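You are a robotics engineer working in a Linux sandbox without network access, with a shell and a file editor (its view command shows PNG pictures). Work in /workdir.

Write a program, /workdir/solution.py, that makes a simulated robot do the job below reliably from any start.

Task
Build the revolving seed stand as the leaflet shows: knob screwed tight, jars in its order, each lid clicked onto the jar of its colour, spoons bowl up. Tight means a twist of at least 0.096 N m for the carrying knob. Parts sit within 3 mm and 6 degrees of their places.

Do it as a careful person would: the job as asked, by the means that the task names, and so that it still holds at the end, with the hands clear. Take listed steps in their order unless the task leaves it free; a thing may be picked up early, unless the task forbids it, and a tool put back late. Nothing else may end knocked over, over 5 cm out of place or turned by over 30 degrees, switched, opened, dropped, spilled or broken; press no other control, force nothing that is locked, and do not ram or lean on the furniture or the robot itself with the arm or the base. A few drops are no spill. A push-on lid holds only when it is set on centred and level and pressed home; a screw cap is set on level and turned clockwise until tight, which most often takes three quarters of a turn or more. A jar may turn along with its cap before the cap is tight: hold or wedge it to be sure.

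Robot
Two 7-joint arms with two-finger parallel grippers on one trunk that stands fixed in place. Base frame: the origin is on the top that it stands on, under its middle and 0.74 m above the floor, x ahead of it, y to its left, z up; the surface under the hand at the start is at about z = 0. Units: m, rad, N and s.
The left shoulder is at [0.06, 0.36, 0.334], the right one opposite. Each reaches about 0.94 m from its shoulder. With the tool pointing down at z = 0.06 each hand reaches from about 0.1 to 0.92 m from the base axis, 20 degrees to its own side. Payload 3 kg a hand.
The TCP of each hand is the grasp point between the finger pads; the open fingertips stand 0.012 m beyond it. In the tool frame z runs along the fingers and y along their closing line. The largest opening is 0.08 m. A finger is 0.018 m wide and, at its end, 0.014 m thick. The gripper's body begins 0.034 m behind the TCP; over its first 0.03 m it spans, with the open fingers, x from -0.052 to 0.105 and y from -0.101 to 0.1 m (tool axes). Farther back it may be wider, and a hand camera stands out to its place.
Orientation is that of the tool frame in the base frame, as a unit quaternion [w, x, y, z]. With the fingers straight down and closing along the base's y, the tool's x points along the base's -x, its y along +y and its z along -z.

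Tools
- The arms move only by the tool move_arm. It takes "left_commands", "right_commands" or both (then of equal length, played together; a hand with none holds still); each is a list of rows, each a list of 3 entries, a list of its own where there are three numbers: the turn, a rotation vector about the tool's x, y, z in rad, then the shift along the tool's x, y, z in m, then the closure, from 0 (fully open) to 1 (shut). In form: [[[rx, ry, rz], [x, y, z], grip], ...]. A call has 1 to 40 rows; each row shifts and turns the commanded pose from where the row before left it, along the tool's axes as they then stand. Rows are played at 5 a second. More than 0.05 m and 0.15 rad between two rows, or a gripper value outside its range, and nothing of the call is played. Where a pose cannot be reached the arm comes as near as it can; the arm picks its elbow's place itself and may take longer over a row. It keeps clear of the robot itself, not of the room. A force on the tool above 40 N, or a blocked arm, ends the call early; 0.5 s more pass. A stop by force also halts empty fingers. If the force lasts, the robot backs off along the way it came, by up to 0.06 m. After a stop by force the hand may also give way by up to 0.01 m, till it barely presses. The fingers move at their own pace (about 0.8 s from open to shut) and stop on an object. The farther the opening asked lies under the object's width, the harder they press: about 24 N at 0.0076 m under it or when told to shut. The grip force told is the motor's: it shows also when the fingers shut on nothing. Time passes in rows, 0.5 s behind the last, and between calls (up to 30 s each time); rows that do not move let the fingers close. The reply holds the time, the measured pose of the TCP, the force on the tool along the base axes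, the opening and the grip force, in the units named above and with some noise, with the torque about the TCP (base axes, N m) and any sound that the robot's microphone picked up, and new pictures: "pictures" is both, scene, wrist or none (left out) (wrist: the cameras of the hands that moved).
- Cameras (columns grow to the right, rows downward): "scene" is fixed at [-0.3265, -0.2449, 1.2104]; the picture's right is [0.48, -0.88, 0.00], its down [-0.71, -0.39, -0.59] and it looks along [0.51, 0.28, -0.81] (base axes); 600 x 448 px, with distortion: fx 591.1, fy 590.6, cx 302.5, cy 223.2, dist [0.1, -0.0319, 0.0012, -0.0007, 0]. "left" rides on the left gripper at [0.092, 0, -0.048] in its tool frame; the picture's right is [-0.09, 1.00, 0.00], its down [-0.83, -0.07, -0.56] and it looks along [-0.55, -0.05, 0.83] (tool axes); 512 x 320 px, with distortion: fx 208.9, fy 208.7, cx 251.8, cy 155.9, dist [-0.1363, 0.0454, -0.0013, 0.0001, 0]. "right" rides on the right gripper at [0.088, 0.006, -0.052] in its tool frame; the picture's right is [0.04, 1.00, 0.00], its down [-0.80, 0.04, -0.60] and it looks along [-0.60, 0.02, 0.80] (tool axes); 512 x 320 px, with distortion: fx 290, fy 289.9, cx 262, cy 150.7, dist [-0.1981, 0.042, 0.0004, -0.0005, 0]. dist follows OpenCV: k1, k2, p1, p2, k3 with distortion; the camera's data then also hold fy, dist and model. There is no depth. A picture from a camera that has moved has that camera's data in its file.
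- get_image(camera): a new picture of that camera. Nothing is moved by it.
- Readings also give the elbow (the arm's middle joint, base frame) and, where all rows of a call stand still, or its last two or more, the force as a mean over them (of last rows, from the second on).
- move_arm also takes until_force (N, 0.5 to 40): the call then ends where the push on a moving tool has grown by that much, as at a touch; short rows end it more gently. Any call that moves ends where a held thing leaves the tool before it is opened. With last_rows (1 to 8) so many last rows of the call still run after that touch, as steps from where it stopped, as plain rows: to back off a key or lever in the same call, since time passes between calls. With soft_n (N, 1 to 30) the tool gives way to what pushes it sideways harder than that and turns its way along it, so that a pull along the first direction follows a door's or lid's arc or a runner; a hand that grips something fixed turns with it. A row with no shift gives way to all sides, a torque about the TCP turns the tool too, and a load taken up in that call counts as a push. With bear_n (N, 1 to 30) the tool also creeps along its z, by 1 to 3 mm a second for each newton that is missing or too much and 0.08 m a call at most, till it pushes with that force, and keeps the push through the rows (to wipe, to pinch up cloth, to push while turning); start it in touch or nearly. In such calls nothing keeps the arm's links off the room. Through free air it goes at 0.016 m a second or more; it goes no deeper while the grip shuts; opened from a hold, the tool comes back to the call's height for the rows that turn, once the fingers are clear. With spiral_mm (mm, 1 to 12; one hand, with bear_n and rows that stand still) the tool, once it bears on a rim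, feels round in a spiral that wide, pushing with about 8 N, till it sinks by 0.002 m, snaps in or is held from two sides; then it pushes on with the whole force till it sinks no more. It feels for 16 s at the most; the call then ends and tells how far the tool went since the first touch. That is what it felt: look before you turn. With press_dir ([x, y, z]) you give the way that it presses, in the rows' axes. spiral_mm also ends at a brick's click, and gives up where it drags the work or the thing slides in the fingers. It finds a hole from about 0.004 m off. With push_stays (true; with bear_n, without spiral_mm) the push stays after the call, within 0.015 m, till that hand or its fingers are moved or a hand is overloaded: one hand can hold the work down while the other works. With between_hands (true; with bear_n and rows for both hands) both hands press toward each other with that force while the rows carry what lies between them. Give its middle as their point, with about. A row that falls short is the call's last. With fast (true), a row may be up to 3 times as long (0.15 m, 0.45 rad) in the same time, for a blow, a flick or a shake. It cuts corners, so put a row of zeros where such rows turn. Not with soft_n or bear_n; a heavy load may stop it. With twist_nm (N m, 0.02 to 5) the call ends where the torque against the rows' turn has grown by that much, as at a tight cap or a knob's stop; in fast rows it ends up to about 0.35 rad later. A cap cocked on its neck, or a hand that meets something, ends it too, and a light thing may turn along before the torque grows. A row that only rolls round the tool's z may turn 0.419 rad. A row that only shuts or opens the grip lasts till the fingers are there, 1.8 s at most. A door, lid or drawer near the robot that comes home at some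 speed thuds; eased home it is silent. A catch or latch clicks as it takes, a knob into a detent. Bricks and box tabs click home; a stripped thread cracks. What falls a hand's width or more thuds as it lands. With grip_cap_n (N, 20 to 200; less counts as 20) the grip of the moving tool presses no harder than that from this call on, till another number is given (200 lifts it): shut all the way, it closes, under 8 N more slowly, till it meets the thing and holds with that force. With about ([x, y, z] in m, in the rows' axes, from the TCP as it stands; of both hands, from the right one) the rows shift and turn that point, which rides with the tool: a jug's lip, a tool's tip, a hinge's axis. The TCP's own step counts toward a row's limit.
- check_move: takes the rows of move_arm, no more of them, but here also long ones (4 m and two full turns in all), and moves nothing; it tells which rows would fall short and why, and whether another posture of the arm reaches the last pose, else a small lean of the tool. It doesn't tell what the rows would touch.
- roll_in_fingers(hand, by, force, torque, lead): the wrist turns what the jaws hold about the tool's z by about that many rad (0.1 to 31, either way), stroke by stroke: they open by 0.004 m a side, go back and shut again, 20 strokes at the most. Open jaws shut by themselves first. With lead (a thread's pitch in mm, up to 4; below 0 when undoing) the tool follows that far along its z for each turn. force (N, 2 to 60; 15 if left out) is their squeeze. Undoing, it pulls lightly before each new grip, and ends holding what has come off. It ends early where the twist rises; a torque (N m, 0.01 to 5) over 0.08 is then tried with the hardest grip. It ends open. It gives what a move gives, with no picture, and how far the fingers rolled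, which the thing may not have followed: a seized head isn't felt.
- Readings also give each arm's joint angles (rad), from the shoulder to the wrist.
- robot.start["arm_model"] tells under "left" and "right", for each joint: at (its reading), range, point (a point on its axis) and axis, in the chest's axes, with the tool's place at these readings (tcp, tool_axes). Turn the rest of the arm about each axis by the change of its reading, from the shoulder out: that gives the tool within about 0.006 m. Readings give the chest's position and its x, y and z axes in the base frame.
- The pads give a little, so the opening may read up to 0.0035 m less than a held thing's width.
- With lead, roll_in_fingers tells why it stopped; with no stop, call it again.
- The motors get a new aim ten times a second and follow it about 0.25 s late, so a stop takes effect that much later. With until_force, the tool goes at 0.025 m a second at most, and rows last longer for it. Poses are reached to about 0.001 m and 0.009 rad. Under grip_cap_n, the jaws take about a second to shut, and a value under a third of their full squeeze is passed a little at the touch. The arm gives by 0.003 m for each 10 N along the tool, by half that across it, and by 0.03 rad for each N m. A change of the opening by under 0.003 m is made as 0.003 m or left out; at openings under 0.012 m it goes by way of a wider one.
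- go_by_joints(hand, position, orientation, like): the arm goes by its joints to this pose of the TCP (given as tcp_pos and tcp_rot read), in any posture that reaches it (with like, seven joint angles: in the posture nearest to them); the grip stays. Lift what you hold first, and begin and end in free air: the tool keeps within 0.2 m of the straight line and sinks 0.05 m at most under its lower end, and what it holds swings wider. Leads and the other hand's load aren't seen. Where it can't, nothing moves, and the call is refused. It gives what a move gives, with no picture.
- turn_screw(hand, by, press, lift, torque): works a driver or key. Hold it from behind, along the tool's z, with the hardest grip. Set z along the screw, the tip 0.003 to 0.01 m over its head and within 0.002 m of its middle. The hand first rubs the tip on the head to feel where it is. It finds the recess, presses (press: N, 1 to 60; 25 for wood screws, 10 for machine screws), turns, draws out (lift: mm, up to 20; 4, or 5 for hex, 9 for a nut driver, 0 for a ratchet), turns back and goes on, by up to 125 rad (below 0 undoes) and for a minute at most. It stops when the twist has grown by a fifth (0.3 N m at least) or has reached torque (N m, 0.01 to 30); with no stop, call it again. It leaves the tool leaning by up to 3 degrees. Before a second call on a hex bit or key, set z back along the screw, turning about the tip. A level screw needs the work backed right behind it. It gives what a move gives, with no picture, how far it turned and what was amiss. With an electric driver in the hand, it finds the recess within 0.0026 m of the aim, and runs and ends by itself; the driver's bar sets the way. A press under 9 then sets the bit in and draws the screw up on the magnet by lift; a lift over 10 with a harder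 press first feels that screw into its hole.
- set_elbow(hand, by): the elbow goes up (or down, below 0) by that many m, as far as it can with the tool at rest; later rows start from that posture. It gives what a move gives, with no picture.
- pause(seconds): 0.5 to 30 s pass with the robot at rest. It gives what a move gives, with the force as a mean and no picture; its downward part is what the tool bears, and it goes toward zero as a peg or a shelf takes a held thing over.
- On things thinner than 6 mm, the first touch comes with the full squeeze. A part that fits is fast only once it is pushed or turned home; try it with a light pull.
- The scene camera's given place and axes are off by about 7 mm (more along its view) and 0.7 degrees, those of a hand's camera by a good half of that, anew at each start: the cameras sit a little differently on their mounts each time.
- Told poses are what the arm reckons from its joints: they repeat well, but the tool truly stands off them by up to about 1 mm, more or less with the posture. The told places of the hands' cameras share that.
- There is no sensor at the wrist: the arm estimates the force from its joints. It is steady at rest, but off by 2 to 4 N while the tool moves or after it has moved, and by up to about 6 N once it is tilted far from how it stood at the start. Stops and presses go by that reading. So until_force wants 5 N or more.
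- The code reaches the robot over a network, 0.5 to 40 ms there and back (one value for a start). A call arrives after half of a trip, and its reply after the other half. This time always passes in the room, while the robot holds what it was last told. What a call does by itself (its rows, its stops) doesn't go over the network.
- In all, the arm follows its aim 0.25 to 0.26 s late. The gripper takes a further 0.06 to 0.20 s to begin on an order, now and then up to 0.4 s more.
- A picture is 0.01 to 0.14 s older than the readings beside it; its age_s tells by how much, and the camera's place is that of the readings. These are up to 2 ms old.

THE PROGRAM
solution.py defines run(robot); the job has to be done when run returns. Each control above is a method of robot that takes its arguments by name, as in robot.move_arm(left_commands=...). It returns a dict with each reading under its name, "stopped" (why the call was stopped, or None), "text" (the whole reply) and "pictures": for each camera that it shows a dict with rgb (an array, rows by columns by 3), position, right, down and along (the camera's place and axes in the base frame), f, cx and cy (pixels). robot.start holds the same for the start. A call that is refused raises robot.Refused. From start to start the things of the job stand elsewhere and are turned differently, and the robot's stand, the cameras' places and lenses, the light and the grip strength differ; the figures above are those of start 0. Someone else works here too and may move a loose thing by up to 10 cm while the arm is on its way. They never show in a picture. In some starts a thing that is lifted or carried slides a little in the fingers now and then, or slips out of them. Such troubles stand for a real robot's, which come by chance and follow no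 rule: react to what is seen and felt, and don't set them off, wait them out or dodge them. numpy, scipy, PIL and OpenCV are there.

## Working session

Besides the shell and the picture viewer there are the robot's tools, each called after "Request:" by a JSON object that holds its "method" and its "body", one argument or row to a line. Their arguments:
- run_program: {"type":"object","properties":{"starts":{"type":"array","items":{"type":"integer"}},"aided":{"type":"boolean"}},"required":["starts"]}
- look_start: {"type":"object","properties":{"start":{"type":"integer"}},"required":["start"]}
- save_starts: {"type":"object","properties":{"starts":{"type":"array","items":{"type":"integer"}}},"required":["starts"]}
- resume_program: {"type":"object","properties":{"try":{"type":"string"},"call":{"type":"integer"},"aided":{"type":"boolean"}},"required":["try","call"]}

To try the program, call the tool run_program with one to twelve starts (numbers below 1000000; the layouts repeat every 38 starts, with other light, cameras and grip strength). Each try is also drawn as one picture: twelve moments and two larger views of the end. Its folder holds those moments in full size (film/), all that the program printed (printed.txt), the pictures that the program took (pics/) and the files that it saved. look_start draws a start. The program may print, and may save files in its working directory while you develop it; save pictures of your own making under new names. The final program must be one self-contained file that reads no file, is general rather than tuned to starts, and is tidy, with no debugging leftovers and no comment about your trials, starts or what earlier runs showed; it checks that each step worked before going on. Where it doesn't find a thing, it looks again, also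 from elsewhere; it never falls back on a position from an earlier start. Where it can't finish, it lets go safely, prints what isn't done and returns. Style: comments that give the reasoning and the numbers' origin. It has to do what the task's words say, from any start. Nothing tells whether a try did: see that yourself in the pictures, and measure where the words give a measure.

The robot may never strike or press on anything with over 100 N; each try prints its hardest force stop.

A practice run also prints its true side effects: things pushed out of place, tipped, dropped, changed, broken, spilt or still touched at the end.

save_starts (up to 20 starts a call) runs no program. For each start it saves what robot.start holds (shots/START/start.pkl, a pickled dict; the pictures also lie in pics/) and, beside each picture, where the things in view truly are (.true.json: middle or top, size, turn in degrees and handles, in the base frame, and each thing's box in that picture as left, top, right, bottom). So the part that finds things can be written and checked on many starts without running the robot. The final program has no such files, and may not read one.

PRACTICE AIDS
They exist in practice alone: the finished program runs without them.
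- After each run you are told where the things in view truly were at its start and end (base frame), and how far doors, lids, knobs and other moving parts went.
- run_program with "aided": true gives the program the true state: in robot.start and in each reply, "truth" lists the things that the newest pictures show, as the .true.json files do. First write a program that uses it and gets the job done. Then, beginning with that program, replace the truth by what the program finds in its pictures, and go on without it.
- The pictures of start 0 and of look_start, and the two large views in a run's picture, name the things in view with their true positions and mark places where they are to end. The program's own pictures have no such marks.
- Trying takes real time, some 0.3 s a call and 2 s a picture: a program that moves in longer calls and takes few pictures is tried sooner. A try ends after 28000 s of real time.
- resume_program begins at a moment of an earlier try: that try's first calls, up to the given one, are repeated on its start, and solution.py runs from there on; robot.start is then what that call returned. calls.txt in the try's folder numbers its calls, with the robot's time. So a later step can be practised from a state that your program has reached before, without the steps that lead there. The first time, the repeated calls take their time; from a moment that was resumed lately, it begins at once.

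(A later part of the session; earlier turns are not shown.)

```bash
cd /workdir && cat dev/p4_plan.py
```

```text
# ---------------------------------------------------------------------------------------------
# Choosing grips and places
# ---------------------------------------------------------------------------------------------

ANY_YAW = np.arange(24) * np.pi / 12
SWING = 0.28  # a tight ring is worked down by turning it this far to either side
STROKE = 2.1  # the knob is turned so far with each grip
WIDE, NARROW = 18, 9  # how far the fingers open beyond a part's width: on the table, and on the stand


@dataclass
class Way:
    """How a part is taken, and where it is let go."""
    cost: float
    part: Thing
    arm: Arm
    pick: np.ndarray
    width: float
    upright: float  # the hand's lean at which the part is upright
    drop: np.ndarray = None
    to_seat: bool = False

    def carried(self, pose):
        """The part as it will be with the hand at a pose."""
        rotation = tool_axes(pose) @ tool_axes(self.pick).T
        return replace(self.part).move(pose[:3] - self.pick[:3], rotation, self.pick[:3])

    def righting(self):
        """The height and lean at which to let go so that the part comes to stand; None if there is none.

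        Near the table the hand can't lean far, so a low part is let go aslant, well within the
        angle at which it would tip over. One that is upside down gets onto its edge first.
        """
        shape, options = self.part.shape, []
        for lean in np.arange(-1.2, 1.2, 0.02):
            then = self.carried(np.array([0, 0, 0, 0, lean]))
            depth = -min(then.surface[:, 2].min(), then.place[2])
            fall = max(lowest_tcp(lean) - depth, 0)
            slant, limit = ((then.tilt, 0.6 * np.arctan(2 * shape.profile[0, 1] / shape.height))
                            if self.part.lying else (abs(then.tilt - np.pi / 2), 0.1))
            if fall < 12 and slant < limit:
                options.append((fall + 40 * slant, depth + fall, lean))
        return min(options)[1:] if options else None


def cheapest(ways):
    return sorted((way for way in ways if np.isfinite(way.cost)), key=lambda way: way.cost)


def best_pose(arm, poses, costs, ask):
    """The cheapest pose and its cost; with ask, the cheapest that the robot's own check allows too."""
    for index in np.argsort(costs)[:6]:
        if np.isfinite(costs[index]) and (not ask or arm.reaches(poses[index])):
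            return costs[index], poses[index]
    return np.inf, poses[0]


@contextmanager
def supposed(thing, **changes):
    """Plan as if a thing were otherwise."""
    real = vars(thing).copy()
    vars(thing).update(changes)
    yield
    vars(thing).update(real)


def grip_height(part, lean):
    """The TCP over the underside of a part that isn't on its side."""
    return max(part.handling.grip, part.handling.floor + lowest_tcp(lean))


def kinds_of_grip(part):
    """(place of the TCP, yaws, lean, width between the pads, lean at which the part would be upright)."""
    width = part.handling.width
    if not part.lying:
        for lean in Handling.leans + (0.82, 0.91, 0.98):
            if part.upright:
                yield part.along(grip_height(part, lean)), ANY_YAW, lean, width, lean
            else:
                yield at_height(part.place, grip_height(part, lean)), ANY_YAW, lean, width, np.inf
        return
    # With the pads across it, leaning the hand the other way stands it up.
    for lean in (0.91, 0.79, 0.6, 0.36, 0, -0.45):
        place = part.along(part.handling.pinch)
        z = max(place[2], lowest_tcp(lean)) - 1.5 * (part.shape is SPOON)  # that needs the tips on the table
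        yield at_height(place, z), [part.yaw], lean, width, lean - part.tilt
        yield at_height(place, z), [part.yaw + np.pi], lean, width, lean + part.tilt
        if part.shape is KNOB:  # end to end it can only be shifted
            yield at_height(part.middle, z), part.yaw + np.array([-0.5, 0.5]) * np.pi, lean, KNOB.height, np.inf


class Planner:
    def __init__(self, room, arms):
        self.room, self.arms = room, arms

    def lookout(self, place, arms):
        """An arm and a pose from which to look down at a place."""
        options = []
        for arm, lean in itertools.product(arms, (0, 0.5)):
            poses = arm.poses(place, ANY_YAW, lean)
            cost, pose = best_pose(arm, poses, arm.rate(poses, 80), ask=True)
            options.append((cost + 3 * lean + 2 * (not arm.calibrated), arm, pose))
        return min(options, key=lambda option: option[0])[1:]

    def grips(self, part, skip=()):
        """The best way to take a part for each arm and kind of grip. In a nook, the yaws between are tried too."""
        found = []
        for between in (0, 1 / 3, -1 / 3):
            for arm, (place, yaws, lean, width, upright) in itertools.product(self.arms, kinds_of_grip(part)):
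                poses = arm.poses(place, np.add(yaws, between * ANY_YAW[1]), lean)
                costs = arm.rate(poses, width + WIDE, [part, *skip]) + 0.5 * (not arm.calibrated)
                if part.shape is SPOON and part.upright:  # its bowl goes between the fingers best flat to them
                    costs += 8 * np.cos(poses[:, 3] - part.yaw) ** 2
                cost, pose = best_pose(arm, poses, costs, ask=not skip)
                if np.isfinite(cost):
                    found.append(Way(cost, part, arm, pose, width, upright))
                    yield found[-1]
            if found:
                break

    def seating(self, arm, part, lean, origin=None, skip=()):
        """The cost and the best pose that holds a part in its seat; origin is the part's in the tool frame."""
        room, ask, yaws, swing = self.room, not skip, ANY_YAW, (0,)
        if part in room.column:
            skip = [*room.column, *skip]
            swing = np.linspace(0, -STROKE, 7) if part is room.knob else (-SWING, 0, SWING)
        else:
            skip = [part, room.plate, *room.jars, *skip]
            if lean in part.handling.leans:  # the fingers have room only if they close across the spoke
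                yaws = room.spoke(part) + np.add.outer([0, np.pi], [0, -0.15, 0.15]).ravel()
        poses = arm.poses(room.seat(part), yaws, lean)
        poses[:, :3] += grip_height(part, lean) * UP if origin is None else -tool_axes(poses) @ origin
        return best_pose(arm, poses, arm.rate(poses, part.handling.width + NARROW, skip, swing), ask)

    def to_seat(self, part):
        """The ways to take a part straight to its seat, the best first. An upright hand is preferred."""
        found = []
        for way in self.grips(part):
            if way.upright in part.handling.leans or part.shape is SPOON and abs(way.upright) < 1.25:
                origin = (part.place - way.pick[:3]) @ tool_axes(way.pick)
                cost, drop = self.seating(way.arm, part, way.upright, origin)
                found.append(replace(way, cost=way.cost + cost + 5 * abs(way.upright), drop=drop, to_seat=True))
        return cheapest(found)

    @staticmethod
    def to_spot(grips, spot, stand_up):
        found = []
        for way in grips:
            if release := way.righting() if stand_up else (way.pick[2], way.pick[4]):
                z, lean = release
                drops = way.arm.poses(at_height(spot, z), ANY_YAW, lean)
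                extra = 10 * way.carried(drops[0]).tilt if stand_up else 2 * abs(lean)
                found += [replace(way, cost=way.cost + cost + extra, drop=drop)
                          for drop, cost in zip(drops, way.arm.rate(drops, way.width + WIDE, [way.part]))]
        return cheapest(found)

    def free_spots(self, part):
        """Bare places on the table between the arms: roomy ones first, and of those the nearer."""
        room, radius = self.room, part.handling.pinch + 10 if part.lying else part.shape.radius
        gap = room.gap(TABLE + 3 * UP, [part]) - radius
        reach = np.array([np.linalg.norm((TABLE - shoulder)[..., :2], axis=2) for shoulder in room.shoulders])
        way = np.linalg.norm(TABLE - part.place, axis=2)
        usable = (gap > 12) & (TABLE[..., 0] > 180) & (abs(TABLE[..., 1]) < 400) & (reach.min(0) > 320) & (way > 25)
        if part is not room.foot:
            gap = np.minimum(gap, np.linalg.norm(TABLE - room.foot.place, axis=2) - 125 - radius)
        chart = usable * (gap > 0) * (300 + gap.clip(0, 80) - 0.08 * way - 0.3 * (reach.max(0) - 600).clip(0)
                                      - 0.6 * (300 - TABLE[..., 0]).clip(0))
        return list(peaks(chart, 14, 40))

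    def site_is_good(self):
        """Whether the whole stand can be built where the foot is, however the plate ends up turned."""
        room, loose = self.room, self.room.parts[1:]

        def served(part):
            return any(np.isfinite(self.seating(arm, part, part.handling.leans[0], skip=loose)[0])
                       for arm in self.arms)

        good = room.gap(room.foot.place + 30 * UP, room.parts) > 85 and all(map(served, room.column[1:]))
        for yaw in ANY_YAW[::2]:
            with supposed(room.plate, place=room.foot.place, axes=turn(yaw * UP)):
                good = good and served(room.spoons[0])
        return good and not any(map(self.is_in_the_way, room.spoons))

    def can_go_on(self, part, next_up):
        if part is self.room.foot:
            return self.site_is_good()
        if not part.upright and part.shape is not SPOON:
            return any(self.to_spot(self.grips(part), part.middle, stand_up=True))
        return any(self.to_seat(part) if next_up else self.grips(part))

    def relays(self, part, next_up=False):
        """The ways to put a part on a free spot from which it can go on: upright, or else better turned."""
        grips = [] if part.shape is SPOON and part.upright else list(self.grips(part))
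        stand_ups = (False,) if part.upright or part.shape is SPOON else (True, False)
        for stand_up, spot in itertools.product(stand_ups, self.free_spots(part) if grips else ()):
            for way in self.to_spot(grips, spot, stand_up)[:8 if part.lying and not stand_up else 2]:
                then = way.carried(way.drop).come_to_rest()
                with supposed(part, place=then.place, axes=then.axes):
                    good = self.can_go_on(part, next_up)
                if good and way.arm.reaches(way.drop):
                    yield way

    def is_in_the_way(self, part):
        """Whether the finished stand would stand on a part, or leave no room to take it."""
        room = self.room
        with supposed(room.foot, shape=FINISHED):
            return part.place is not None and (apart(part.middle, room.foot.place) < 105
                                               or not any(self.grips(part, room.parts[1:])))

    def in_seat(self, part):
        """The ways to take hold of a part again that has stopped short of home."""
        found = []
        for arm, lean in itertools.product(self.arms, part.handling.leans):
            cost, drop = self.seating(arm, part, lean)
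            pick = np.r_[part.along(grip_height(part, lean)), drop[3:]]
            found.append(Way(cost + 5 * abs(lean), part, arm, pick, part.handling.width, lean, drop, True))
        return cheapest(found)

    def ways(self, part, next_up=True):
        """Straight to its seat if that can be done; else by a free spot; else a neighbour goes first."""
        def own_ways():
            return itertools.chain(self.to_seat(part) if next_up else (), self.relays(part, next_up))

        yield from own_ways()
        neighbours = self.room.solids([part, *self.room.spoons, *self.room.built])
        for other in sorted(neighbours, key=lambda other: apart(other.place, part.place))[:4]:
            with supposed(other, place=None):
                helps = any(own_ways())
            if helps:
                yield from self.relays(other)
```

```bash
cd /workdir && cat dev/p5_job.py
```

```text
# ---------------------------------------------------------------------------------------------
# The job
# ---------------------------------------------------------------------------------------------

TOUCH = 7  # N; the force reading wanders by up to 4 N in a move
HOME = 1.8  # a part this near to its seat's height is home; the task allows 3 mm
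MOST_ATTEMPTS, MOST_STEPS = 14, 70


class Builder:
    def __init__(self, robot):
        self.room = Room()
        self.arms = [Arm(robot, side, self.room) for side in ("left", "right")]
        self.planner = Planner(self.room, self.arms)
        self.way = None  # the way of the part that is in hand
        self.clicked = []  # the lids that were heard to snap on
        self.finished = False

    # -- looking ------------------------------------------------------------------------------

    def sweep_views(self, stations, radius=280):
        """Pictures from high up, with the hands drawn in; stations are (swing toward the middle, lean)."""
        views = []
        for arm, other in itertools.permutations(self.arms):
            other.park()
            arm.opening = 20  # nearly shut, the fingers hide least
            for swing, lean in stations:
                with suppress(NoWay):
                    arm.travel(arm.from_polar(radius, -swing * arm.outward, 380, 0, lean))
                    views.append(arm.view())
        return views

    def survey(self, attempt):
        """Find everything anew, from other places at each attempt, and from more if something is missing."""
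        room, off, views = self.room, (0, 0.15, -0.15)[attempt % 3], []
        if room.leaflet.place is None:
            # Until the wall is known, the hands only rise, draw in and stay upright.
            for arm in self.arms:
                start = arm.polar(arm.pose)
                arm.play(arm.sweep([start, at_height(start, 390), np.r_[280, start[1], 390, start[3:]]], 40))
            views += self.sweep_views([(0.8 + off, 0), (0.3 + off, 0), (-0.3, 0)])
            room.find_leaflet(views)
        for radius in (280, 450):
            upright = [(0.5 - off, 0.1), (-0.5, 0.3)] * (not views or radius > 280)
            views += self.sweep_views([(1.35 + off, 0.45), (0.75 + off, 0.45), (0.1 + off, 0.45), *upright], radius)
            if room.built:
                room.find_stand(views)
            room.find_all(views, [arm for arm in self.arms if not arm.calibrated])
            if room.solids() == room.parts:
                break

    def calibrate(self, arm):
        """Feel the table's height, then set the camera right on the foot and what lies about it."""
        room = self.room
        for spot in self.planner.free_spots(replace(room.sleeve, place=room.foot.place)):
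            poses = arm.poses(at_height(spot, 12), ANY_YAW, 0)
            costs = arm.rate(poses, 20)
            if np.isfinite(costs.min()):
                break
        else:
            raise Setback("there is no bare spot at which to feel the table")
        arm.opening = 20
        pose = poses[costs.argmin()]
        arm.travel(hover(pose))
        if arm.sink(arm.aim[2] - pose[2] - 14, TOUCH) or not arm.sink(30, TOUCH, step=1.2):
            raise Setback("the table isn't where it was seen")
        error = arm.tcp[2] - 12  # the fingertips stand 12 mm beyond the TCP
        arm.table, arm.aim = arm.table + error, arm.aim - error * UP
        arm.line(hover(pose))
        arm.opening, views = 80, []
        # An error of the mount turns with the hand, while the things stay: that tells them apart.
        for yaw, z in ((-1.6, 170), (0, 230), (1.6, 170), (3.0, 200), (0, 150)):
            with suppress(NoWay):
                arm.travel(arm.poses(at_height(room.foot.place, z), [arm.kin.bearing(room.foot.place) + yaw], 0)[0])
                views.append(arm.view())
        column = [thing for thing in room.column if thing in room.built or thing is room.foot]
        groups = [column] + [[thing] for thing in room.solids([*room.built, room.foot, *room.spoons])]
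        fit(groups, views, ON_TABLE, room.screens, [arm], reaches=(10, 8, 5, 3, 2, 1.5, 1.5))
        arm.calibrated = True

    def views_from(self, arm, pose, aside):
        """Pictures from both sides of a pose, which see round whatever hides the middle."""
        views = []
        for side in (1, -1):
            with suppress(NoWay):
                arm.travel(pose + np.r_[side * aside * heading(pose[3] + np.pi / 2), 0, 0])
                views.append(arm.view())
        arm.travel(pose)
        return views if len(views) == 2 else views + [arm.view()]

    def close_views(self, place, arms=()):
        arm, pose = self.planner.lookout(place, arms or self.arms)
        if not arm.calibrated:
            self.calibrate(arm)
        arm.opening = 80
        return self.views_from(arm, pose, 50)

    def see_stand(self, views):
        if self.room.see_stand(views) < SEEN:
            raise Setback("the stand isn't where it was")

    def see_tumbled(self, part):
        """Which face a small thing lies on shows only from close by."""
        self.room.find(part, self.close_views(at_height(part.middle, 120)))
        if part.place is None:
            raise Setback(f"the {part.name} isn't where it seemed to be")
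        part.tumbled = False

    def see_part(self, part, views):
        before = replace(part)
        turns = either_way(0.3, 0.05) if part.lying else either_way(part.shape.period / 2, 0.1)
        search([part], views, level_grid((0, 0), 9, 1.5), turns, self.room.screens, part.middle)
        fit([[part]], views, freedom_of(part), self.room.screens)
        if search([part], views, others=self.room.screens) < SEEN:
            part.become(before)
            part.tumbled = True
            raise Setback(f"the {part.name} isn't where it was")

    def see_load(self, arm):
        """Look how the part sits in the fingers now, as it may have slid."""
        part, views, screens = arm.load, [arm.view()], self.room.screens
        axes = turn(arm.pose[3] * UP)
        for wide in (0, 1):  # first near where it was, then wherever the pads could still hold it
            trial = replace(part)
            slides = either_way(6 * wide, 2, axes[:, 0])[:, None] + either_way(8 * wide, 2)
            others = [thing for thing in screens if thing is not part]
            search([trial], views, slides, either_way(0.5 * wide, 0.04, axes[:, 1]), others, arm.tcp)
            fit([[Thing("grip", Shape(), arm.tcp, axes), trial]], views, IN_HAND, others, reaches=(9, 6, 4, 3, 2, 1.5))
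            if search([trial], views, others=others) > 0.2 + 0.15 * wide:
                part.become(trial)
                arm.hold(part)
                break

    # -- taking and leaving -------------------------------------------------------------------

    def take(self, way):
        arm, part, self.way = way.arm, way.part, way
        arm.opening = min(way.width + (NARROW if self.room.is_started(part) else WIDE), 80)
        before = replace(part)
        if part.shape in (SPOON, KNOB):  # one picture tells little about how far off a slim thing is
            self.see_part(part, self.views_from(arm, hover(way.pick), 35))
        else:
            arm.travel(hover(way.pick))
            self.see_part(part, [arm.view()])
        way.pick[:2] = (part.place + part.axes @ before.local(way.pick[:3]))[:2]
        way.pick[3] += wrap(part.yaw - before.yaw) * part.lying
        above = raised(way.pick, 4) if part.shape is SPOON and part.lying else way.pick
        arm.line(raised(hover(above), -8))
        if arm.sink(arm.aim[2] - above[2], TOUCH) and arm.tcp[2] > above[2] + 1.5:
            raise Setback(f"the hand met something on its way to the {part.name}")
        arm.settle(above[:3])
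        if above is not way.pick:  # the pads reach under the stem's middle only with the tips on the table
            arm.sink(10, TOUCH, step=1.2)
        arm.grip(0)
        if abs(arm.width - way.width) > 3:
            part.tumbled = True
            raise Setback(f"the fingers missed the {part.name}")
        if np.isfinite(way.upright):  # the pads have centred it and set it square to themselves
            closing, axis, pinched = arm.axes[:, 1], part.axes[:, 2], part.along(part.local(arm.tcp)[2])
            part.move(closing * (closing @ (arm.tcp - pinched)),
                      turn(np.cross(closing, axis) * (closing @ axis)), pinched)
        arm.hold(part)
        arm.heard = ""

    def lift(self, arm):
        arm.line(raised(arm.pose, 35), 6)
        self.see_load(arm)

    def let_go(self, arm, by):
        arm.load = None
        arm.grip(min(arm.width + by, 80))
        arm.line(hover(arm.pose), 12)

    def set_down(self, arm, pose):
        part = arm.load
        arm.travel(raised(pose, 35))
        arm.settle(raised(pose, 35)[:3])
        if not arm.sink(30, TOUCH):
            arm.sink(min(10, arm.aim[2] + 1.5 - lowest_tcp(pose[4])), TOUCH, step=1.5)
        self.let_go(arm, WIDE)
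        part.come_to_rest().tumbled = True

    # -- fitting ------------------------------------------------------------------------------

    def approach(self, arm, part, pose, blind):
        """Carry a part to over its seat."""
        top = max(thing.along(thing.shape.height)[2] for thing in self.room.built)
        above, seat = raised(pose, top + 12 - part.handling.home), self.room.seat(part)
        if not blind:
            self.see_stand(self.views_from(arm, above, 50))
        if apart(seat, self.room.seat(part)) > 6:
            cost, pose = self.planner.seating(arm, part, pose[4], arm.in_hand.place)
            if np.isinf(cost):
                raise Setback(f"the {part.name}'s seat has moved out of reach")
        arm.travel(at_height(pose, above[2]))

    def align(self, arm, part, mouth):
        """Hold a part upright, 3 mm over a point."""
        for gap in (12, 3):
            # Lean the hand by as much as the part has swung in the fingers.
            pose = arm.pose + np.r_[0, 0, 0, 0, np.cross(part.axes[:, 2], UP) @ arm.axes[:, 1]]
            pose[:3] = mouth + gap * UP - tool_axes(pose) @ arm.in_hand.place
            if arm.line(pose, 5, until_force=TOUCH):
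                raise Setback(f"the {part.name} met something over its seat")
            if gap > 3:
                self.see_load(arm)
        arm.settle(mouth + 3 * UP, arm.in_hand.place)

    def start(self, arm, part):
        """Get a part into the mouth of its seat. If it lands on the rim, it feels round for the hole;
        a spoon would only swing in the fingers, so that is lifted and tried 3 mm aside instead."""
        room, entry, spoon = self.room, part.handling.entry, part.shape is SPOON
        for aside in [0, *3 * AROUND[::8]] if spoon else [0, 0]:
            self.align(arm, part, at_height(room.seat(part), entry) + aside)
            # A spoon beside its socket would stand on the plate, 13 mm lower.
            stopped = arm.sink(part.place[2] - entry + (18 if spoon else 6), TOUCH, step=1.2)
            if not spoon and not room.is_started(part):
                arm.rest(10, bear_n=7, spiral_mm=4, press_dir=(-UP @ arm.aim_axes).tolist())
            if not stopped if spoon else room.is_started(part):
                return
            self.draw_out(arm, part)
        raise Setback(f"the {part.name} didn't go in")

    @staticmethod
    def draw_out(arm, part):
        arm.line(at_height(arm.pose, arm.tcp[2] + part.handling.entry + 8 - part.place[2]), 5)

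    def lower(self, arm, part):
        """Take a part down to its seat; a ring that sits tight is worked down by turning it to and fro."""
        home = part.handling.home
        if part.place[2] > home + 6:
            arm.sink(part.place[2] - home - 4, 10, step=3)
        if not arm.sink(part.place[2] - home + 6, TOUCH, step=1.2):
            self.draw_out(arm, part)
            raise Setback(f"there is nothing under the {part.name}")
        # The bearing takes so hard a push that it may slide up in the fingers; the hand follows it on.
        yaw, stuck, goal = arm.pose[3], 0, home + (-2.5 if part.shape is BEARING else 0.5)
        for side in itertools.cycle((1, -1)):
            before = part.place[2]
            if before < goal or stuck == 3 or part not in self.room.column:
                break
            # The arm gives 0.3 mm for each newton, so an aim 9.5 mm under the tool is a push of 32 N.
            z = max(arm.aim[2] - 3, arm.tcp[2] - 9.5)
            arm.line(np.r_[arm.aim[:2], z, yaw + side * SWING, arm.pose[4]], pushing=True)
            stuck = stuck + 1 if part.place[2] > before - 0.3 and (arm.push > 22 or before < home + HOME) else 0
        arm.line(at_height(arm.pose, arm.tcp[2]))

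    def click(self, arm, lid):
        """Press a lid on, 5 N harder at each step, until it is heard to snap."""
        while "snap" not in arm.heard and lid not in self.clicked:
            if arm.tcp[2] - arm.aim[2] > 9.5 or lid.place[2] < lid.handling.home - 6:
                self.draw_out(arm, lid)
                lid.tumbled = True
                raise Setback(f"the {lid.name} didn't click")
            arm.line(raised(arm.pose, -1.5), pushing=True)
        self.clicked.append(lid)
        arm.line(at_height(arm.pose, arm.tcp[2] + lid.handling.home - lid.place[2]), 3)

    def screw(self, arm, knob):
        """Turn the knob down stroke by stroke, until it bears a twist well over the 0.096 N m asked.

        The torque reading drifts by about 0.1 N m while the arm moves, so the twist is taken at
        rest, as what the reading loses when the fingers open.
        """
        yaw, home, proofs = arm.pose[3], knob.handling.home, 0
        arm.grip(0, grip_cap_n=20)  # the pads then slip before the thread is harmed
        for _ in range(34):  # the thread takes 6 turns; the rest is for it to catch
            goal = np.r_[arm.aim[:2], arm.tcp[2] - 1, yaw - STROKE, 0]
            if knob.place[2] > home + 4.5:  # it is pressed on until the thread has surely caught
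                arm.line(goal, pushing=True, bear_n=8)
            elif arm.line(goal, pushing=True, twist_nm=0.2):
                arm.line(arm.pose - [0, 0, 0, 0.12, 0], pushing=True)
            loaded, axis = arm.twist, arm.tcp
            arm.load = None
            arm.grip(knob.handling.width + NARROW)
            twist = abs(loaded - arm.twist)
            proofs = proofs + 1 if twist > 0.13 and knob.place[2] < home + 4.5 else 0
            if proofs == 2:
                arm.rest(grip_cap_n=200)
                print(f"The knob is tight: it bore {twist:.2f} N m.")
                return
            arm.line(np.r_[axis, yaw, 0])
            arm.settle(axis)
            arm.grip(0)
            if abs(arm.width - knob.handling.width) > 3:
                raise Setback("the knob has left the spindle")
            arm.hold(knob)
        raise Setback("the knob doesn't get tight")

    def drive_home(self, arm, part):
        room = self.room
        (self.screw if part is room.knob else self.click if part in room.lids else self.lower)(arm, part)
        self.let_go(arm, NARROW)
        views = self.close_views(at_height(room.seat(part), max(arm.aim[2], 140)), [arm])
        if not room.see_on_seat(part, views):
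            raise Setback(f"the {part.name} isn't seen on the stand")
        self.see_stand(views)
        if not room.is_home(part):
            raise Setback(f"the {part.name} isn't home")
        if part in room.column:
            part.place, part.axes = room.seat(part), turn(part.yaw * UP)
        room.built.append(part)

    # -- the steps ----------------------------------------------------------------------------

    def carry_out(self, ways):
        way = next(iter(ways), None)
        if way is None:
            raise Setback(f"no hand can go on with the {self.room.next_part.name}")
        arm, part = way.arm, way.part
        if not arm.calibrated:
            self.calibrate(arm)
        # The dish and the plate hide the stand, and a spoon from the table turns the camera off it.
        blind = way.to_seat and (part.shape in (DISH, PLATE) or part.lying)
        if blind:
            self.see_stand(self.close_views(self.room.foot.place + (165 if part.lying else 130) * UP, [arm]))
        self.take(way)
        if not way.to_seat:
            self.lift(arm)
            self.set_down(arm, way.drop)
            return
        if not self.room.is_started(part):
            self.lift(arm)
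            self.approach(arm, part, way.drop, blind)
            self.start(arm, part)
        self.drive_home(arm, part)

    def inspect(self):
        """A last look at what has been put into the stand; anything amiss is to be done again."""
        room = self.room
        views = self.close_views(room.foot.place + 170 * UP)
        self.see_stand(views)
        for part in room.lids + room.spoons:
            if not (room.see_on_seat(part, views) and room.is_home(part)):
                room.built.remove(part)
                raise Setback(f"the {part.name} has left its place")
        self.finished = True

    def advance(self):
        """Do the next thing that the leaflet's next step needs."""
        room, planner, part = self.room, self.planner, self.room.next_part
        for arm in self.arms:
            arm.park()
        if part is None:
            self.inspect()
        elif part.place is None:
            raise Setback(f"the {part.name} wasn't found")
        elif tumbled := [other for other in room.solids(room.built) if other.tumbled and not room.is_started(other)]:
            self.see_tumbled(tumbled[0])
        elif part is not room.foot:
            self.carry_out(planner.in_seat(part) if room.is_started(part) else planner.ways(part))
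        elif not planner.site_is_good():
            self.carry_out(planner.ways(part, next_up=False))
        elif crowding := [other for other in room.parts[3:] if planner.is_in_the_way(other)]:
            self.carry_out(planner.ways(crowding[0], next_up=False))
        else:
            room.built.append(part)

    def withdraw(self):
        """Empty the hands safely and lift them."""
        for arm in self.arms:
            if arm.load is not None and not self.room.is_started(arm.load):
                with suppress(Setback):
                    arm.line(raised(arm.pose, 30), 6)
                    self.set_down(arm, self.way.pick)
            if arm.opening == 0:
                self.let_go(arm, NARROW)
            if arm.aim[2] < 180 and arm.pose[4] <= STEEP:
                arm.line(at_height(arm.pose, 180))
            arm.opening = 80

    def build(self, troubles):
        steps = iter(range(MOST_STEPS, 0, -1))
        for attempt in range(MOST_ATTEMPTS):
            try:
                self.withdraw()
                self.survey(attempt)
                while not self.finished and next(steps, 0):
                    self.advance()
                return
            except troubles as trouble:
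                print(f"Setback: {trouble}.")


def run(robot):
    builder, troubles = Builder(robot), (Setback, robot.Refused)
    builder.build(troubles)
    for last_move in (builder.withdraw, *(arm.park for arm in builder.arms)):
        with suppress(*troubles):
            last_move()
    left = [part.name for part in builder.room.parts if part not in builder.room.built]
    print("Not done: " + ", ".join(left) if left else "The stand is built.")
```

```bash
cd /workdir && cat dev/hooks.py dev/mk.sh v/lg.sh v/ev.sh v/t_plan.py; ls runs | tail -20
```

```text
# ======================= development hooks (not part of the final program) =======================
import pickle,time,traceback,functools
np.set_printoptions(precision=2,suppress=True,linewidth=250)
_D=dict(n=0,pics=[],truth={},clock=0,depth=0,B=None)
def LOG(*a):
    with open('log.txt','a') as f: print(f"{_D['n']:4d} {_D['clock']:6.1f}"+' '*_D['depth'],*a,file=f)
_print=print
def print(*a,**k):
    if 'file' not in k: LOG('PRINT',*a); a=[a[0][:70]]
    if 'file' not in k and a[0].startswith(('Setback','The knob')): _D['sb']=_D.get('sb',-1)+1; return
    if 'file' not in k: a=[a[0],_D.get('sb')]
    _print(*a,**k)
_NAMES={'iron stand foot':'foot','thrust bearing':'bearing','turning dish':'dish','spacer sleeve':'sleeve','jar plate':'plate','carrying knob':'knob','seed spoon':'spoon','steel canister lid':'canister'}
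def _tn(n): return _NAMES.get(n,n.replace('seed ','').replace('jar lid','lid'))
def _cmp(t):
    if t.place is None: return f'{t.name}:None'
    T=_D['truth'].get('spoon' if t.shape is SPOON else t.name); s=f'{t.name}{t.place.round(1)}t{np.degrees(t.tilt):.1f}'
    if not T: return s
    u=min(T,key=lambda u:apart(np.array(u['centre'])*1000,t.middle)); e=t.middle+_D['arm'].table*UP-np.array(u['centre'])*1000
    return s+f" err{e.round(1)}T{u['tilt']}"
class _Robot:
    def __init__(s,r): s.r=r; s.start=r.start; s.Refused=r.Refused
    def __getattr__(s,name):
        def call(**k):
            r=getattr(s.r,name)(**k); _D['n']+=1; _D['clock']=r.get('clock',_D['clock'])
            if name=='get_image':
                g={}
                for t in r.get('truth') or []: g.setdefault(_tn(t['name']),[]).append(t)
                _D['truth'].update(g); _D['last']=r.get('truth')
            if name=='check_move' and 'short' in r['text']: LOG('check',r['text'][:260].replace('\n',' '))
            if name=='go_by_joints': LOG('! go_by_joints',k['hand'],_D['B'].arms[k['hand']=='right'].joints,r['text'][:100])
            if name=='move_arm':
                h='left' if 'left_commands' in k else 'right'; o={a:b for a,b in k.items() if 'commands' not in a and a!='press_dir'}
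                x=' | '.join(l[:200] for l in r['text'].split('\n') if not l.startswith(('stops so far','clock','left_','right_','chest','left joints','right joints'))).replace("the force on the tool changed by as much as was asked; the commanded pose now lies on the row's line, as far along as the tool got",'touch')
                LOG('.',h[0],len(k[h+'_commands']),o or '',(np.array(r[h+'_tcp_pos'])*1000).round(1),'F',np.array(r[h+'_contact_force']).round(0),'M',r[h+'_ft_torque'][2],'w',round(r[h+'_gripper_width']*1000,1),r[h+'_gripper_force'],x)
            return r
        return call
def _wrap(cls,name,after=None,before=None):
    f=getattr(cls,name)
    @functools.wraps(f)
    def g(self,*a,**k):
        if before: LOG('>',name,before(self,*a,**k))
        _D['depth']+=1
        try: r=f(self,*a,**k)
        except Setback as e:
            if not getattr(e,'told',0): e.told=1; LOG('!',name,e,'score',_D.get('score'),_D.get('who'))
            raise
        finally: _D['depth']-=1
        if after: LOG('<',name,after(self,r,*a,**k))
        return r
    setattr(cls,name,g)
_search=search
def search(g,*a,**k):
    r=_search(g,*a,**k); _D['score']=round(float(r),2)
    if len(g[-1].shape.profile): _D['who']=_cmp(g[-1])
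    return r
_view=Arm.view
def _v(a):
    _D['arm']=a; v=_view(a); p=dict(v.picture); rm=a.room
    p.update(hand=a.side,tcp=a.tcp+a.table*UP,axes=a.axes,w=a.width,truth=_D.get('last'),n=_D['n'],mount=a.mount,table=a.table,load=a.load and a.load.name,built=[t.name for t in rm.built],things={t.name:(t.place,t.axes) for t in rm.parts+[rm.leaflet,rm.wall,rm.block]})
    _D['pics'].append(p); LOG('. pic',len(_D['pics'])-1); return v
Arm.view=_v
_wrap(Room,'find_leaflet',lambda s,r,v:(s.leaflet.place,round(np.degrees(s.leaflet.yaw)),s.clockwise,'wall',s.leaflet.local(s.wall.place),round(np.degrees(s.wall.yaw)),_D['score']))
_wrap(Room,'find_all',lambda s,r,*a:' '.join(c for c in (_cmp(t) for t in s.parts) if 'err' not in c or max(abs(float(x)) for x in c.split('err[')[1].split(']')[0].split()[:2])>4))
_wrap(Room,'see_stand',lambda s,r,*a,**k:f'{r:.2f} '+_cmp(s.foot)+(f' plate yaw {np.degrees(s.plate.yaw):.1f} t{np.degrees(s.plate.tilt):.1f} {s.plate.place-s.foot.place}' if s.plate in s.built else ''))
_wrap(Builder,'calibrate',lambda s,r,a:(a.side,round(a.table,2),a.mount*[1,1,1,1e3,1e3,1e3]),lambda s,a:a.mount*[1,1,1,1e3,1e3,1e3])
_wrap(Builder,'see_part',lambda s,r,p,v:f"{_D['score']} "+_cmp(p))
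_wrap(Builder,'see_load',lambda s,r,a:f"{_D['score']} {a.in_hand.place} {a.in_hand.axes[:,2]} "+_cmp(a.load),lambda s,a:f'{a.in_hand.place} {a.in_hand.axes[:,2]}')
_wrap(Builder,'take',None,lambda s,w:f'=== {w.part.name} {w.arm.side} {w.pick.round(1)} -> {w.drop.round(1)} seat={w.to_seat}')
_wrap(Room,'see_on_seat',lambda s,r,*a:f"{r} {_D['score']} {_D['who']}")
_wrap(Builder,'start',lambda s,r,a,p,*x:f'miss {(p.place-s.room.seat(p)).round(1)}')
for _n in ('lower','click','screw'): _wrap(Builder,_n,lambda s,r,a,p:f'felt {p.place[2]-p.handling.home:.1f}')
_wrap(Builder,'see_tumbled',lambda s,r,p:_cmp(p))
for _n in ('inspect','approach','set_down','advance','drive_home','survey'): _wrap(Builder,_n)
_sight=Room.sightings
def _s(s,t,v,*rest):
    o=list(_sight(s,t,v,*rest))
    if t.tumbled and o: LOG('< sight',t.name,round(rest[0],1),[(round(float(a),2),b.middle[:2].round().tolist()) for a,b in o])
    return o
Room.sightings=_s
DROPS={}  # name -> (height, lean): let it fall once, to practise the recovery
_lift=Builder.lift
def _l(s,arm):
    _lift(s,arm); part=arm.load
    if part.name in DROPS:
        z,lean=DROPS.pop(part.name); spot=s.planner.free_spots(replace(part,shape=KNOB,axes=turn([0,1.5,0])))[0]
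        poses=arm.poses(at_height(spot,z),ANY_YAW,lean); c,pose=best_pose(arm,poses,arm.rate(poses,60,[part]),True)
        LOG('! TEST DROP',part.name,pose,c); arm.travel(pose); arm.load=None; arm.grip(70); part.place=None; part.tumbled=True
        arm.line(at_height(arm.pose,220)); arm.line(np.r_[arm.pose[:4],0]); raise Setback('test drop')
Builder.lift=_l
_init=Builder.__init__
def _i(s,r): _init(s,r); _D['B']=s
Builder.__init__=_i
_run=run
def run(robot):
    try: _run(_Robot(robot))
    except BaseException: LOG('! CRASH',traceback.format_exc()); raise
    finally: LOG('< cpu',round(time.process_time())); pickle.dump(_D['pics'],open('log.pkl','wb'))
cd /workdir; cat dev/p1_base.py dev/p2_things.py dev/p2_vision.py dev/p2_room.py dev/p3_arm.py dev/p4_plan.py dev/p5_job.py > final.py
if [ "$1" = final ]; then cp final.py solution.py; else cat final.py dev/hooks.py > solution.py; echo "$1" >> solution.py; fi
python3 -c "import solution"; wc -l final.py
# lg.sh run start [from to]
f=/workdir/runs/$1_start$2/log.txt
if [ -z "$3" ]; then grep -E '===| ! |felt|see_on_seat|cpu|find_all .' $f | sed 's/  */ /g; s/> take //; s/ seat=True//' | cut -c1-170; elif [ -z "$4" ]; then grep -v '^ *[0-9]* *[0-9.]* *[.>] ' $f | sed 's/  */ /g'| cut -c1-190;  else awk -v a=$3 -v b=$4 '$1>=a && $1<=b' $f | sed "s/  */ /g; s/'until_force': /uf/"| cut -c1-200; fi
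# events with context: ev.sh run start [ctx]
sed "s/  */ /g; s/'until_force': /uf/; s/; the commanded.*//; s/ (right hand)//; s/ (left hand)//" /workdir/runs/$1_start$2/log.txt | grep -v -E "wasn't found| pic | check " | grep -B${3:-4} ' ! ' | cut -c1-200
exec(open('/workdir/v/off.py').read().replace("'p3_arm')","'p3_arm','p4_plan')"))
from truth import truth
class RB:
    def check_move(s,**k): return {'text':'ok'}
def setup(s):
    rb=RB(); rb.start=pickle.load(open(f'/workdir/shots/{s}/start.pkl','rb')); room=Room(); arms=[Arm(rb,h,room) for h in('left','right')]; room.clockwise=True; sp=iter(room.spoons); N={t.name:t for t in room.parts}
    for t in truth(s):
        n=tname(t['name']); c=np.r_[t['centre'][:2],0]*1000; R=turn(np.radians(t['yaw'])*UP)
        if n=='spoon': th=next(sp); th.place=c+8*UP; th.axes=R@turn(np.pi/2*UP)
        elif n=='leaflet': R=R@turn(np.pi/2*UP); room.leaflet.place=c+R@[-75,-125,0]; room.leaflet.axes=room.wall.axes=R; room.wall.place=c+R@[105,0,0]
        elif n=='knob': room.knob.axes=turn(np.random.rand()*6.28*UP)@turn([0,np.radians(86),0]); room.knob.place=at_height(c-29*room.knob.axes[:,2],11.9)
        elif n in N: N[n].place=c; N[n].axes=R
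    P=[t.place for t in room.spoons if t.place is not None]
    if len(P)==3: a,b=max(itertools.combinations(P,2),key=lambda p:apart(*p)); room.block.place=at_height((a+b)/2,0); room.block.axes=turn(np.arctan2(*(b-a)[1::-1])*UP)
    room.spread=np.max([AROUND@p.middle for p in room.solids()],0).clip(0)
    return room,arms
if __name__=='__main__':
  np.random.seed(0)
  for s in range(int(sys.argv[1]),38,2):
    room,arms=setup(s); o=[]; t0=time.time()
    if room.foot.place is None: print(s,'no foot'); continue
    room.built=[room.foot]; P=Planner(room,arms)
    def do(w):
        w.part.move(w.drop[:3]-w.pick[:3],tool_axes(w.drop)@tool_axes(w.pick).T,w.pick[:3]); w.arm.calibrated=True
        o.append(f'{w.arm.side[0]}{round(w.pick[4]/.36)}' if w.to_seat else f'({w.part.name[-4:].strip()}{"~" if w.part.lying else ""} {w.arm.side[0]}{w.pick[4]:.1f})')
    for _ in range(3):
        if not P.site_is_good():
            w=next(P.ways(room.foot,False),None); do(w) if w else o.append('FOOT!')
    for p in room.parts[5:]:
        for _ in range(3):
            if p.place is not None and P.is_in_the_way(p):
                w=next(P.ways(p,False),None)
                if w is None: o.append('STUCK:'+p.name); break
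                do(w)
    o.append('|')
    for p in room.parts[1:]:
        for _ in range(5):
            w=p.place is not None and next(P.ways(p),None)
            if not w: o.append('?' if p.place is None else p.name.upper()); p.place=room.seat(p); p.axes=np.eye(3); break
            do(w)
            if w.to_seat: break
        room.built.append(p)
    print(s,' '.join(o),round(time.time()-t0),'' if room.leaflet.place is not None else 'noleaf')
025_start7
026_start7
027_start0
027_start1
027_start5
027_start7
028_start1
028_start7
029_start15
029_start7
030_start3
031_start32
032_start3
033_start35
034_start13
034_start22
034_start3
034_start32
034_start35
034_start37
```

```bash
cd /workdir && sh v/lg.sh 034 13
```

```text
 82 89.0 === foot right [137. 71.5 66. -0.3 0. ] -> [183. 24. 66. -0.5 0. ] seat=False
 99 117.0 ! go_by_joints right [ 0.16 -1.24 -0.67 2.67 -0.63 1.61 0.68] clock: 117.0
 129 132.9 === bearing right [241.4 -85.6 16.4 0. 0.7] -> [182.6 24.2 32.8 0.3 0.7]
 179 201.1 ! lower the right arm stopped in row 4 (right hand): the force on the tool passed its limit at 40 N (the readings are from after the stop) score 0.62 bearing[1
 216 236.4 < see_on_seat True 0.79 bearing[183.4 24.4 19.4]t0.7 err[ 0.3 -0.6 -0.2]T1
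 220 245.4 === bearing right [182.7 24.2 35.7 0.3 0.7] -> [182.9 24. 32.8 0.3 0.7]
 233 267.2 ! lower the right arm stopped in row 5 (right hand): the force on the tool passed its limit at 40 N (the readings are from after the stop) score 0.76 bearing[1
 270 304.7 < see_on_seat True 0.82 bearing[184.1 23.5 16.1]t0.1 err[ 0.1 -0.5 0.5]T0
 274 313.4 === bearing right [184.1 23.5 32.5 0.3 0.7] -> [184. 23. 32.8 0.3 0.7]
 286 334.5 ! lower the right arm stopped in row 3 (right hand): the force on the tool passed its limit at 42 N (the readings are from after the stop) score 0.75 bearing[1
 323 372.4 < see_on_seat True 0.82 bearing[184.1 22.8 16. ]t1.0 err[ 0. -0.2 0.4]T0
 327 381.1 === bearing right [183.8 23. 32.5 0.3 0.7] -> [183.9 22.7 32.8 0.3 0.7]
 341 402.0 ! lower the right arm stopped in row 5 (right hand): the force on the tool passed its limit at 49 N (the readings are from after the stop) score 0.74 bearing[1
 378 437.6 < see_on_seat True 0.81 bearing[184.2 23.1 16.1]t0.5 err[0.2 0.1 0.5]T0
 382 446.8 === bearing right [184.3 22.9 32.5 0.3 0.7] -> [184.2 22.6 32.8 0.3 0.7]
 396 467.8 ! lower the right arm stopped in row 2 (right hand): the force on the tool passed its limit at 42 N (the readings are from after the stop) score 0.75 bearing[1
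 433 504.2 < see_on_seat True 0.82 bearing[184.8 22.3 16. ]t0.3 err[ 0.8 -0.7 0.4]T0
 437 513.1 === bearing right [184.7 22.1 32.4 0.3 0.7] -> [184.6 21.8 32.8 0.3 0.7]
 451 534.7 ! lower the right arm stopped in row 4 (right hand): the force on the tool passed its limit at 46 N (the readings are from after the stop) score 0.76 bearing[1
 488 569.7 < see_on_seat True 0.81 bearing[185.5 21.6 16.2]t0.4 err[ 0.4 -0.4 0.6]T0
 492 578.3 === bearing right [185.3 21.6 32.7 0.3 0.7] -> [185.2 21.3 32.8 0.3 0.7]
 506 599.6 ! lower the right arm stopped in row 5 (right hand): the force on the tool passed its limit at 48 N (the readings are from after the stop) score 0.71 bearing[1
 543 634.2 < see_on_seat True 0.81 bearing[185.8 21.9 16.3]t0.7 err[ 0.7 -0.2 0.7]T0
 547 642.8 === bearing right [185.7 21.9 32.8 0.3 0.7] -> [185.6 21.5 32.8 0.3 0.7]
 560 663.2 ! lower the right arm stopped in row 4 (right hand): the force on the tool passed its limit at 42 N (the readings are from after the stop) score 0.75 bearing[1
 565 672.9 < cpu 69
```

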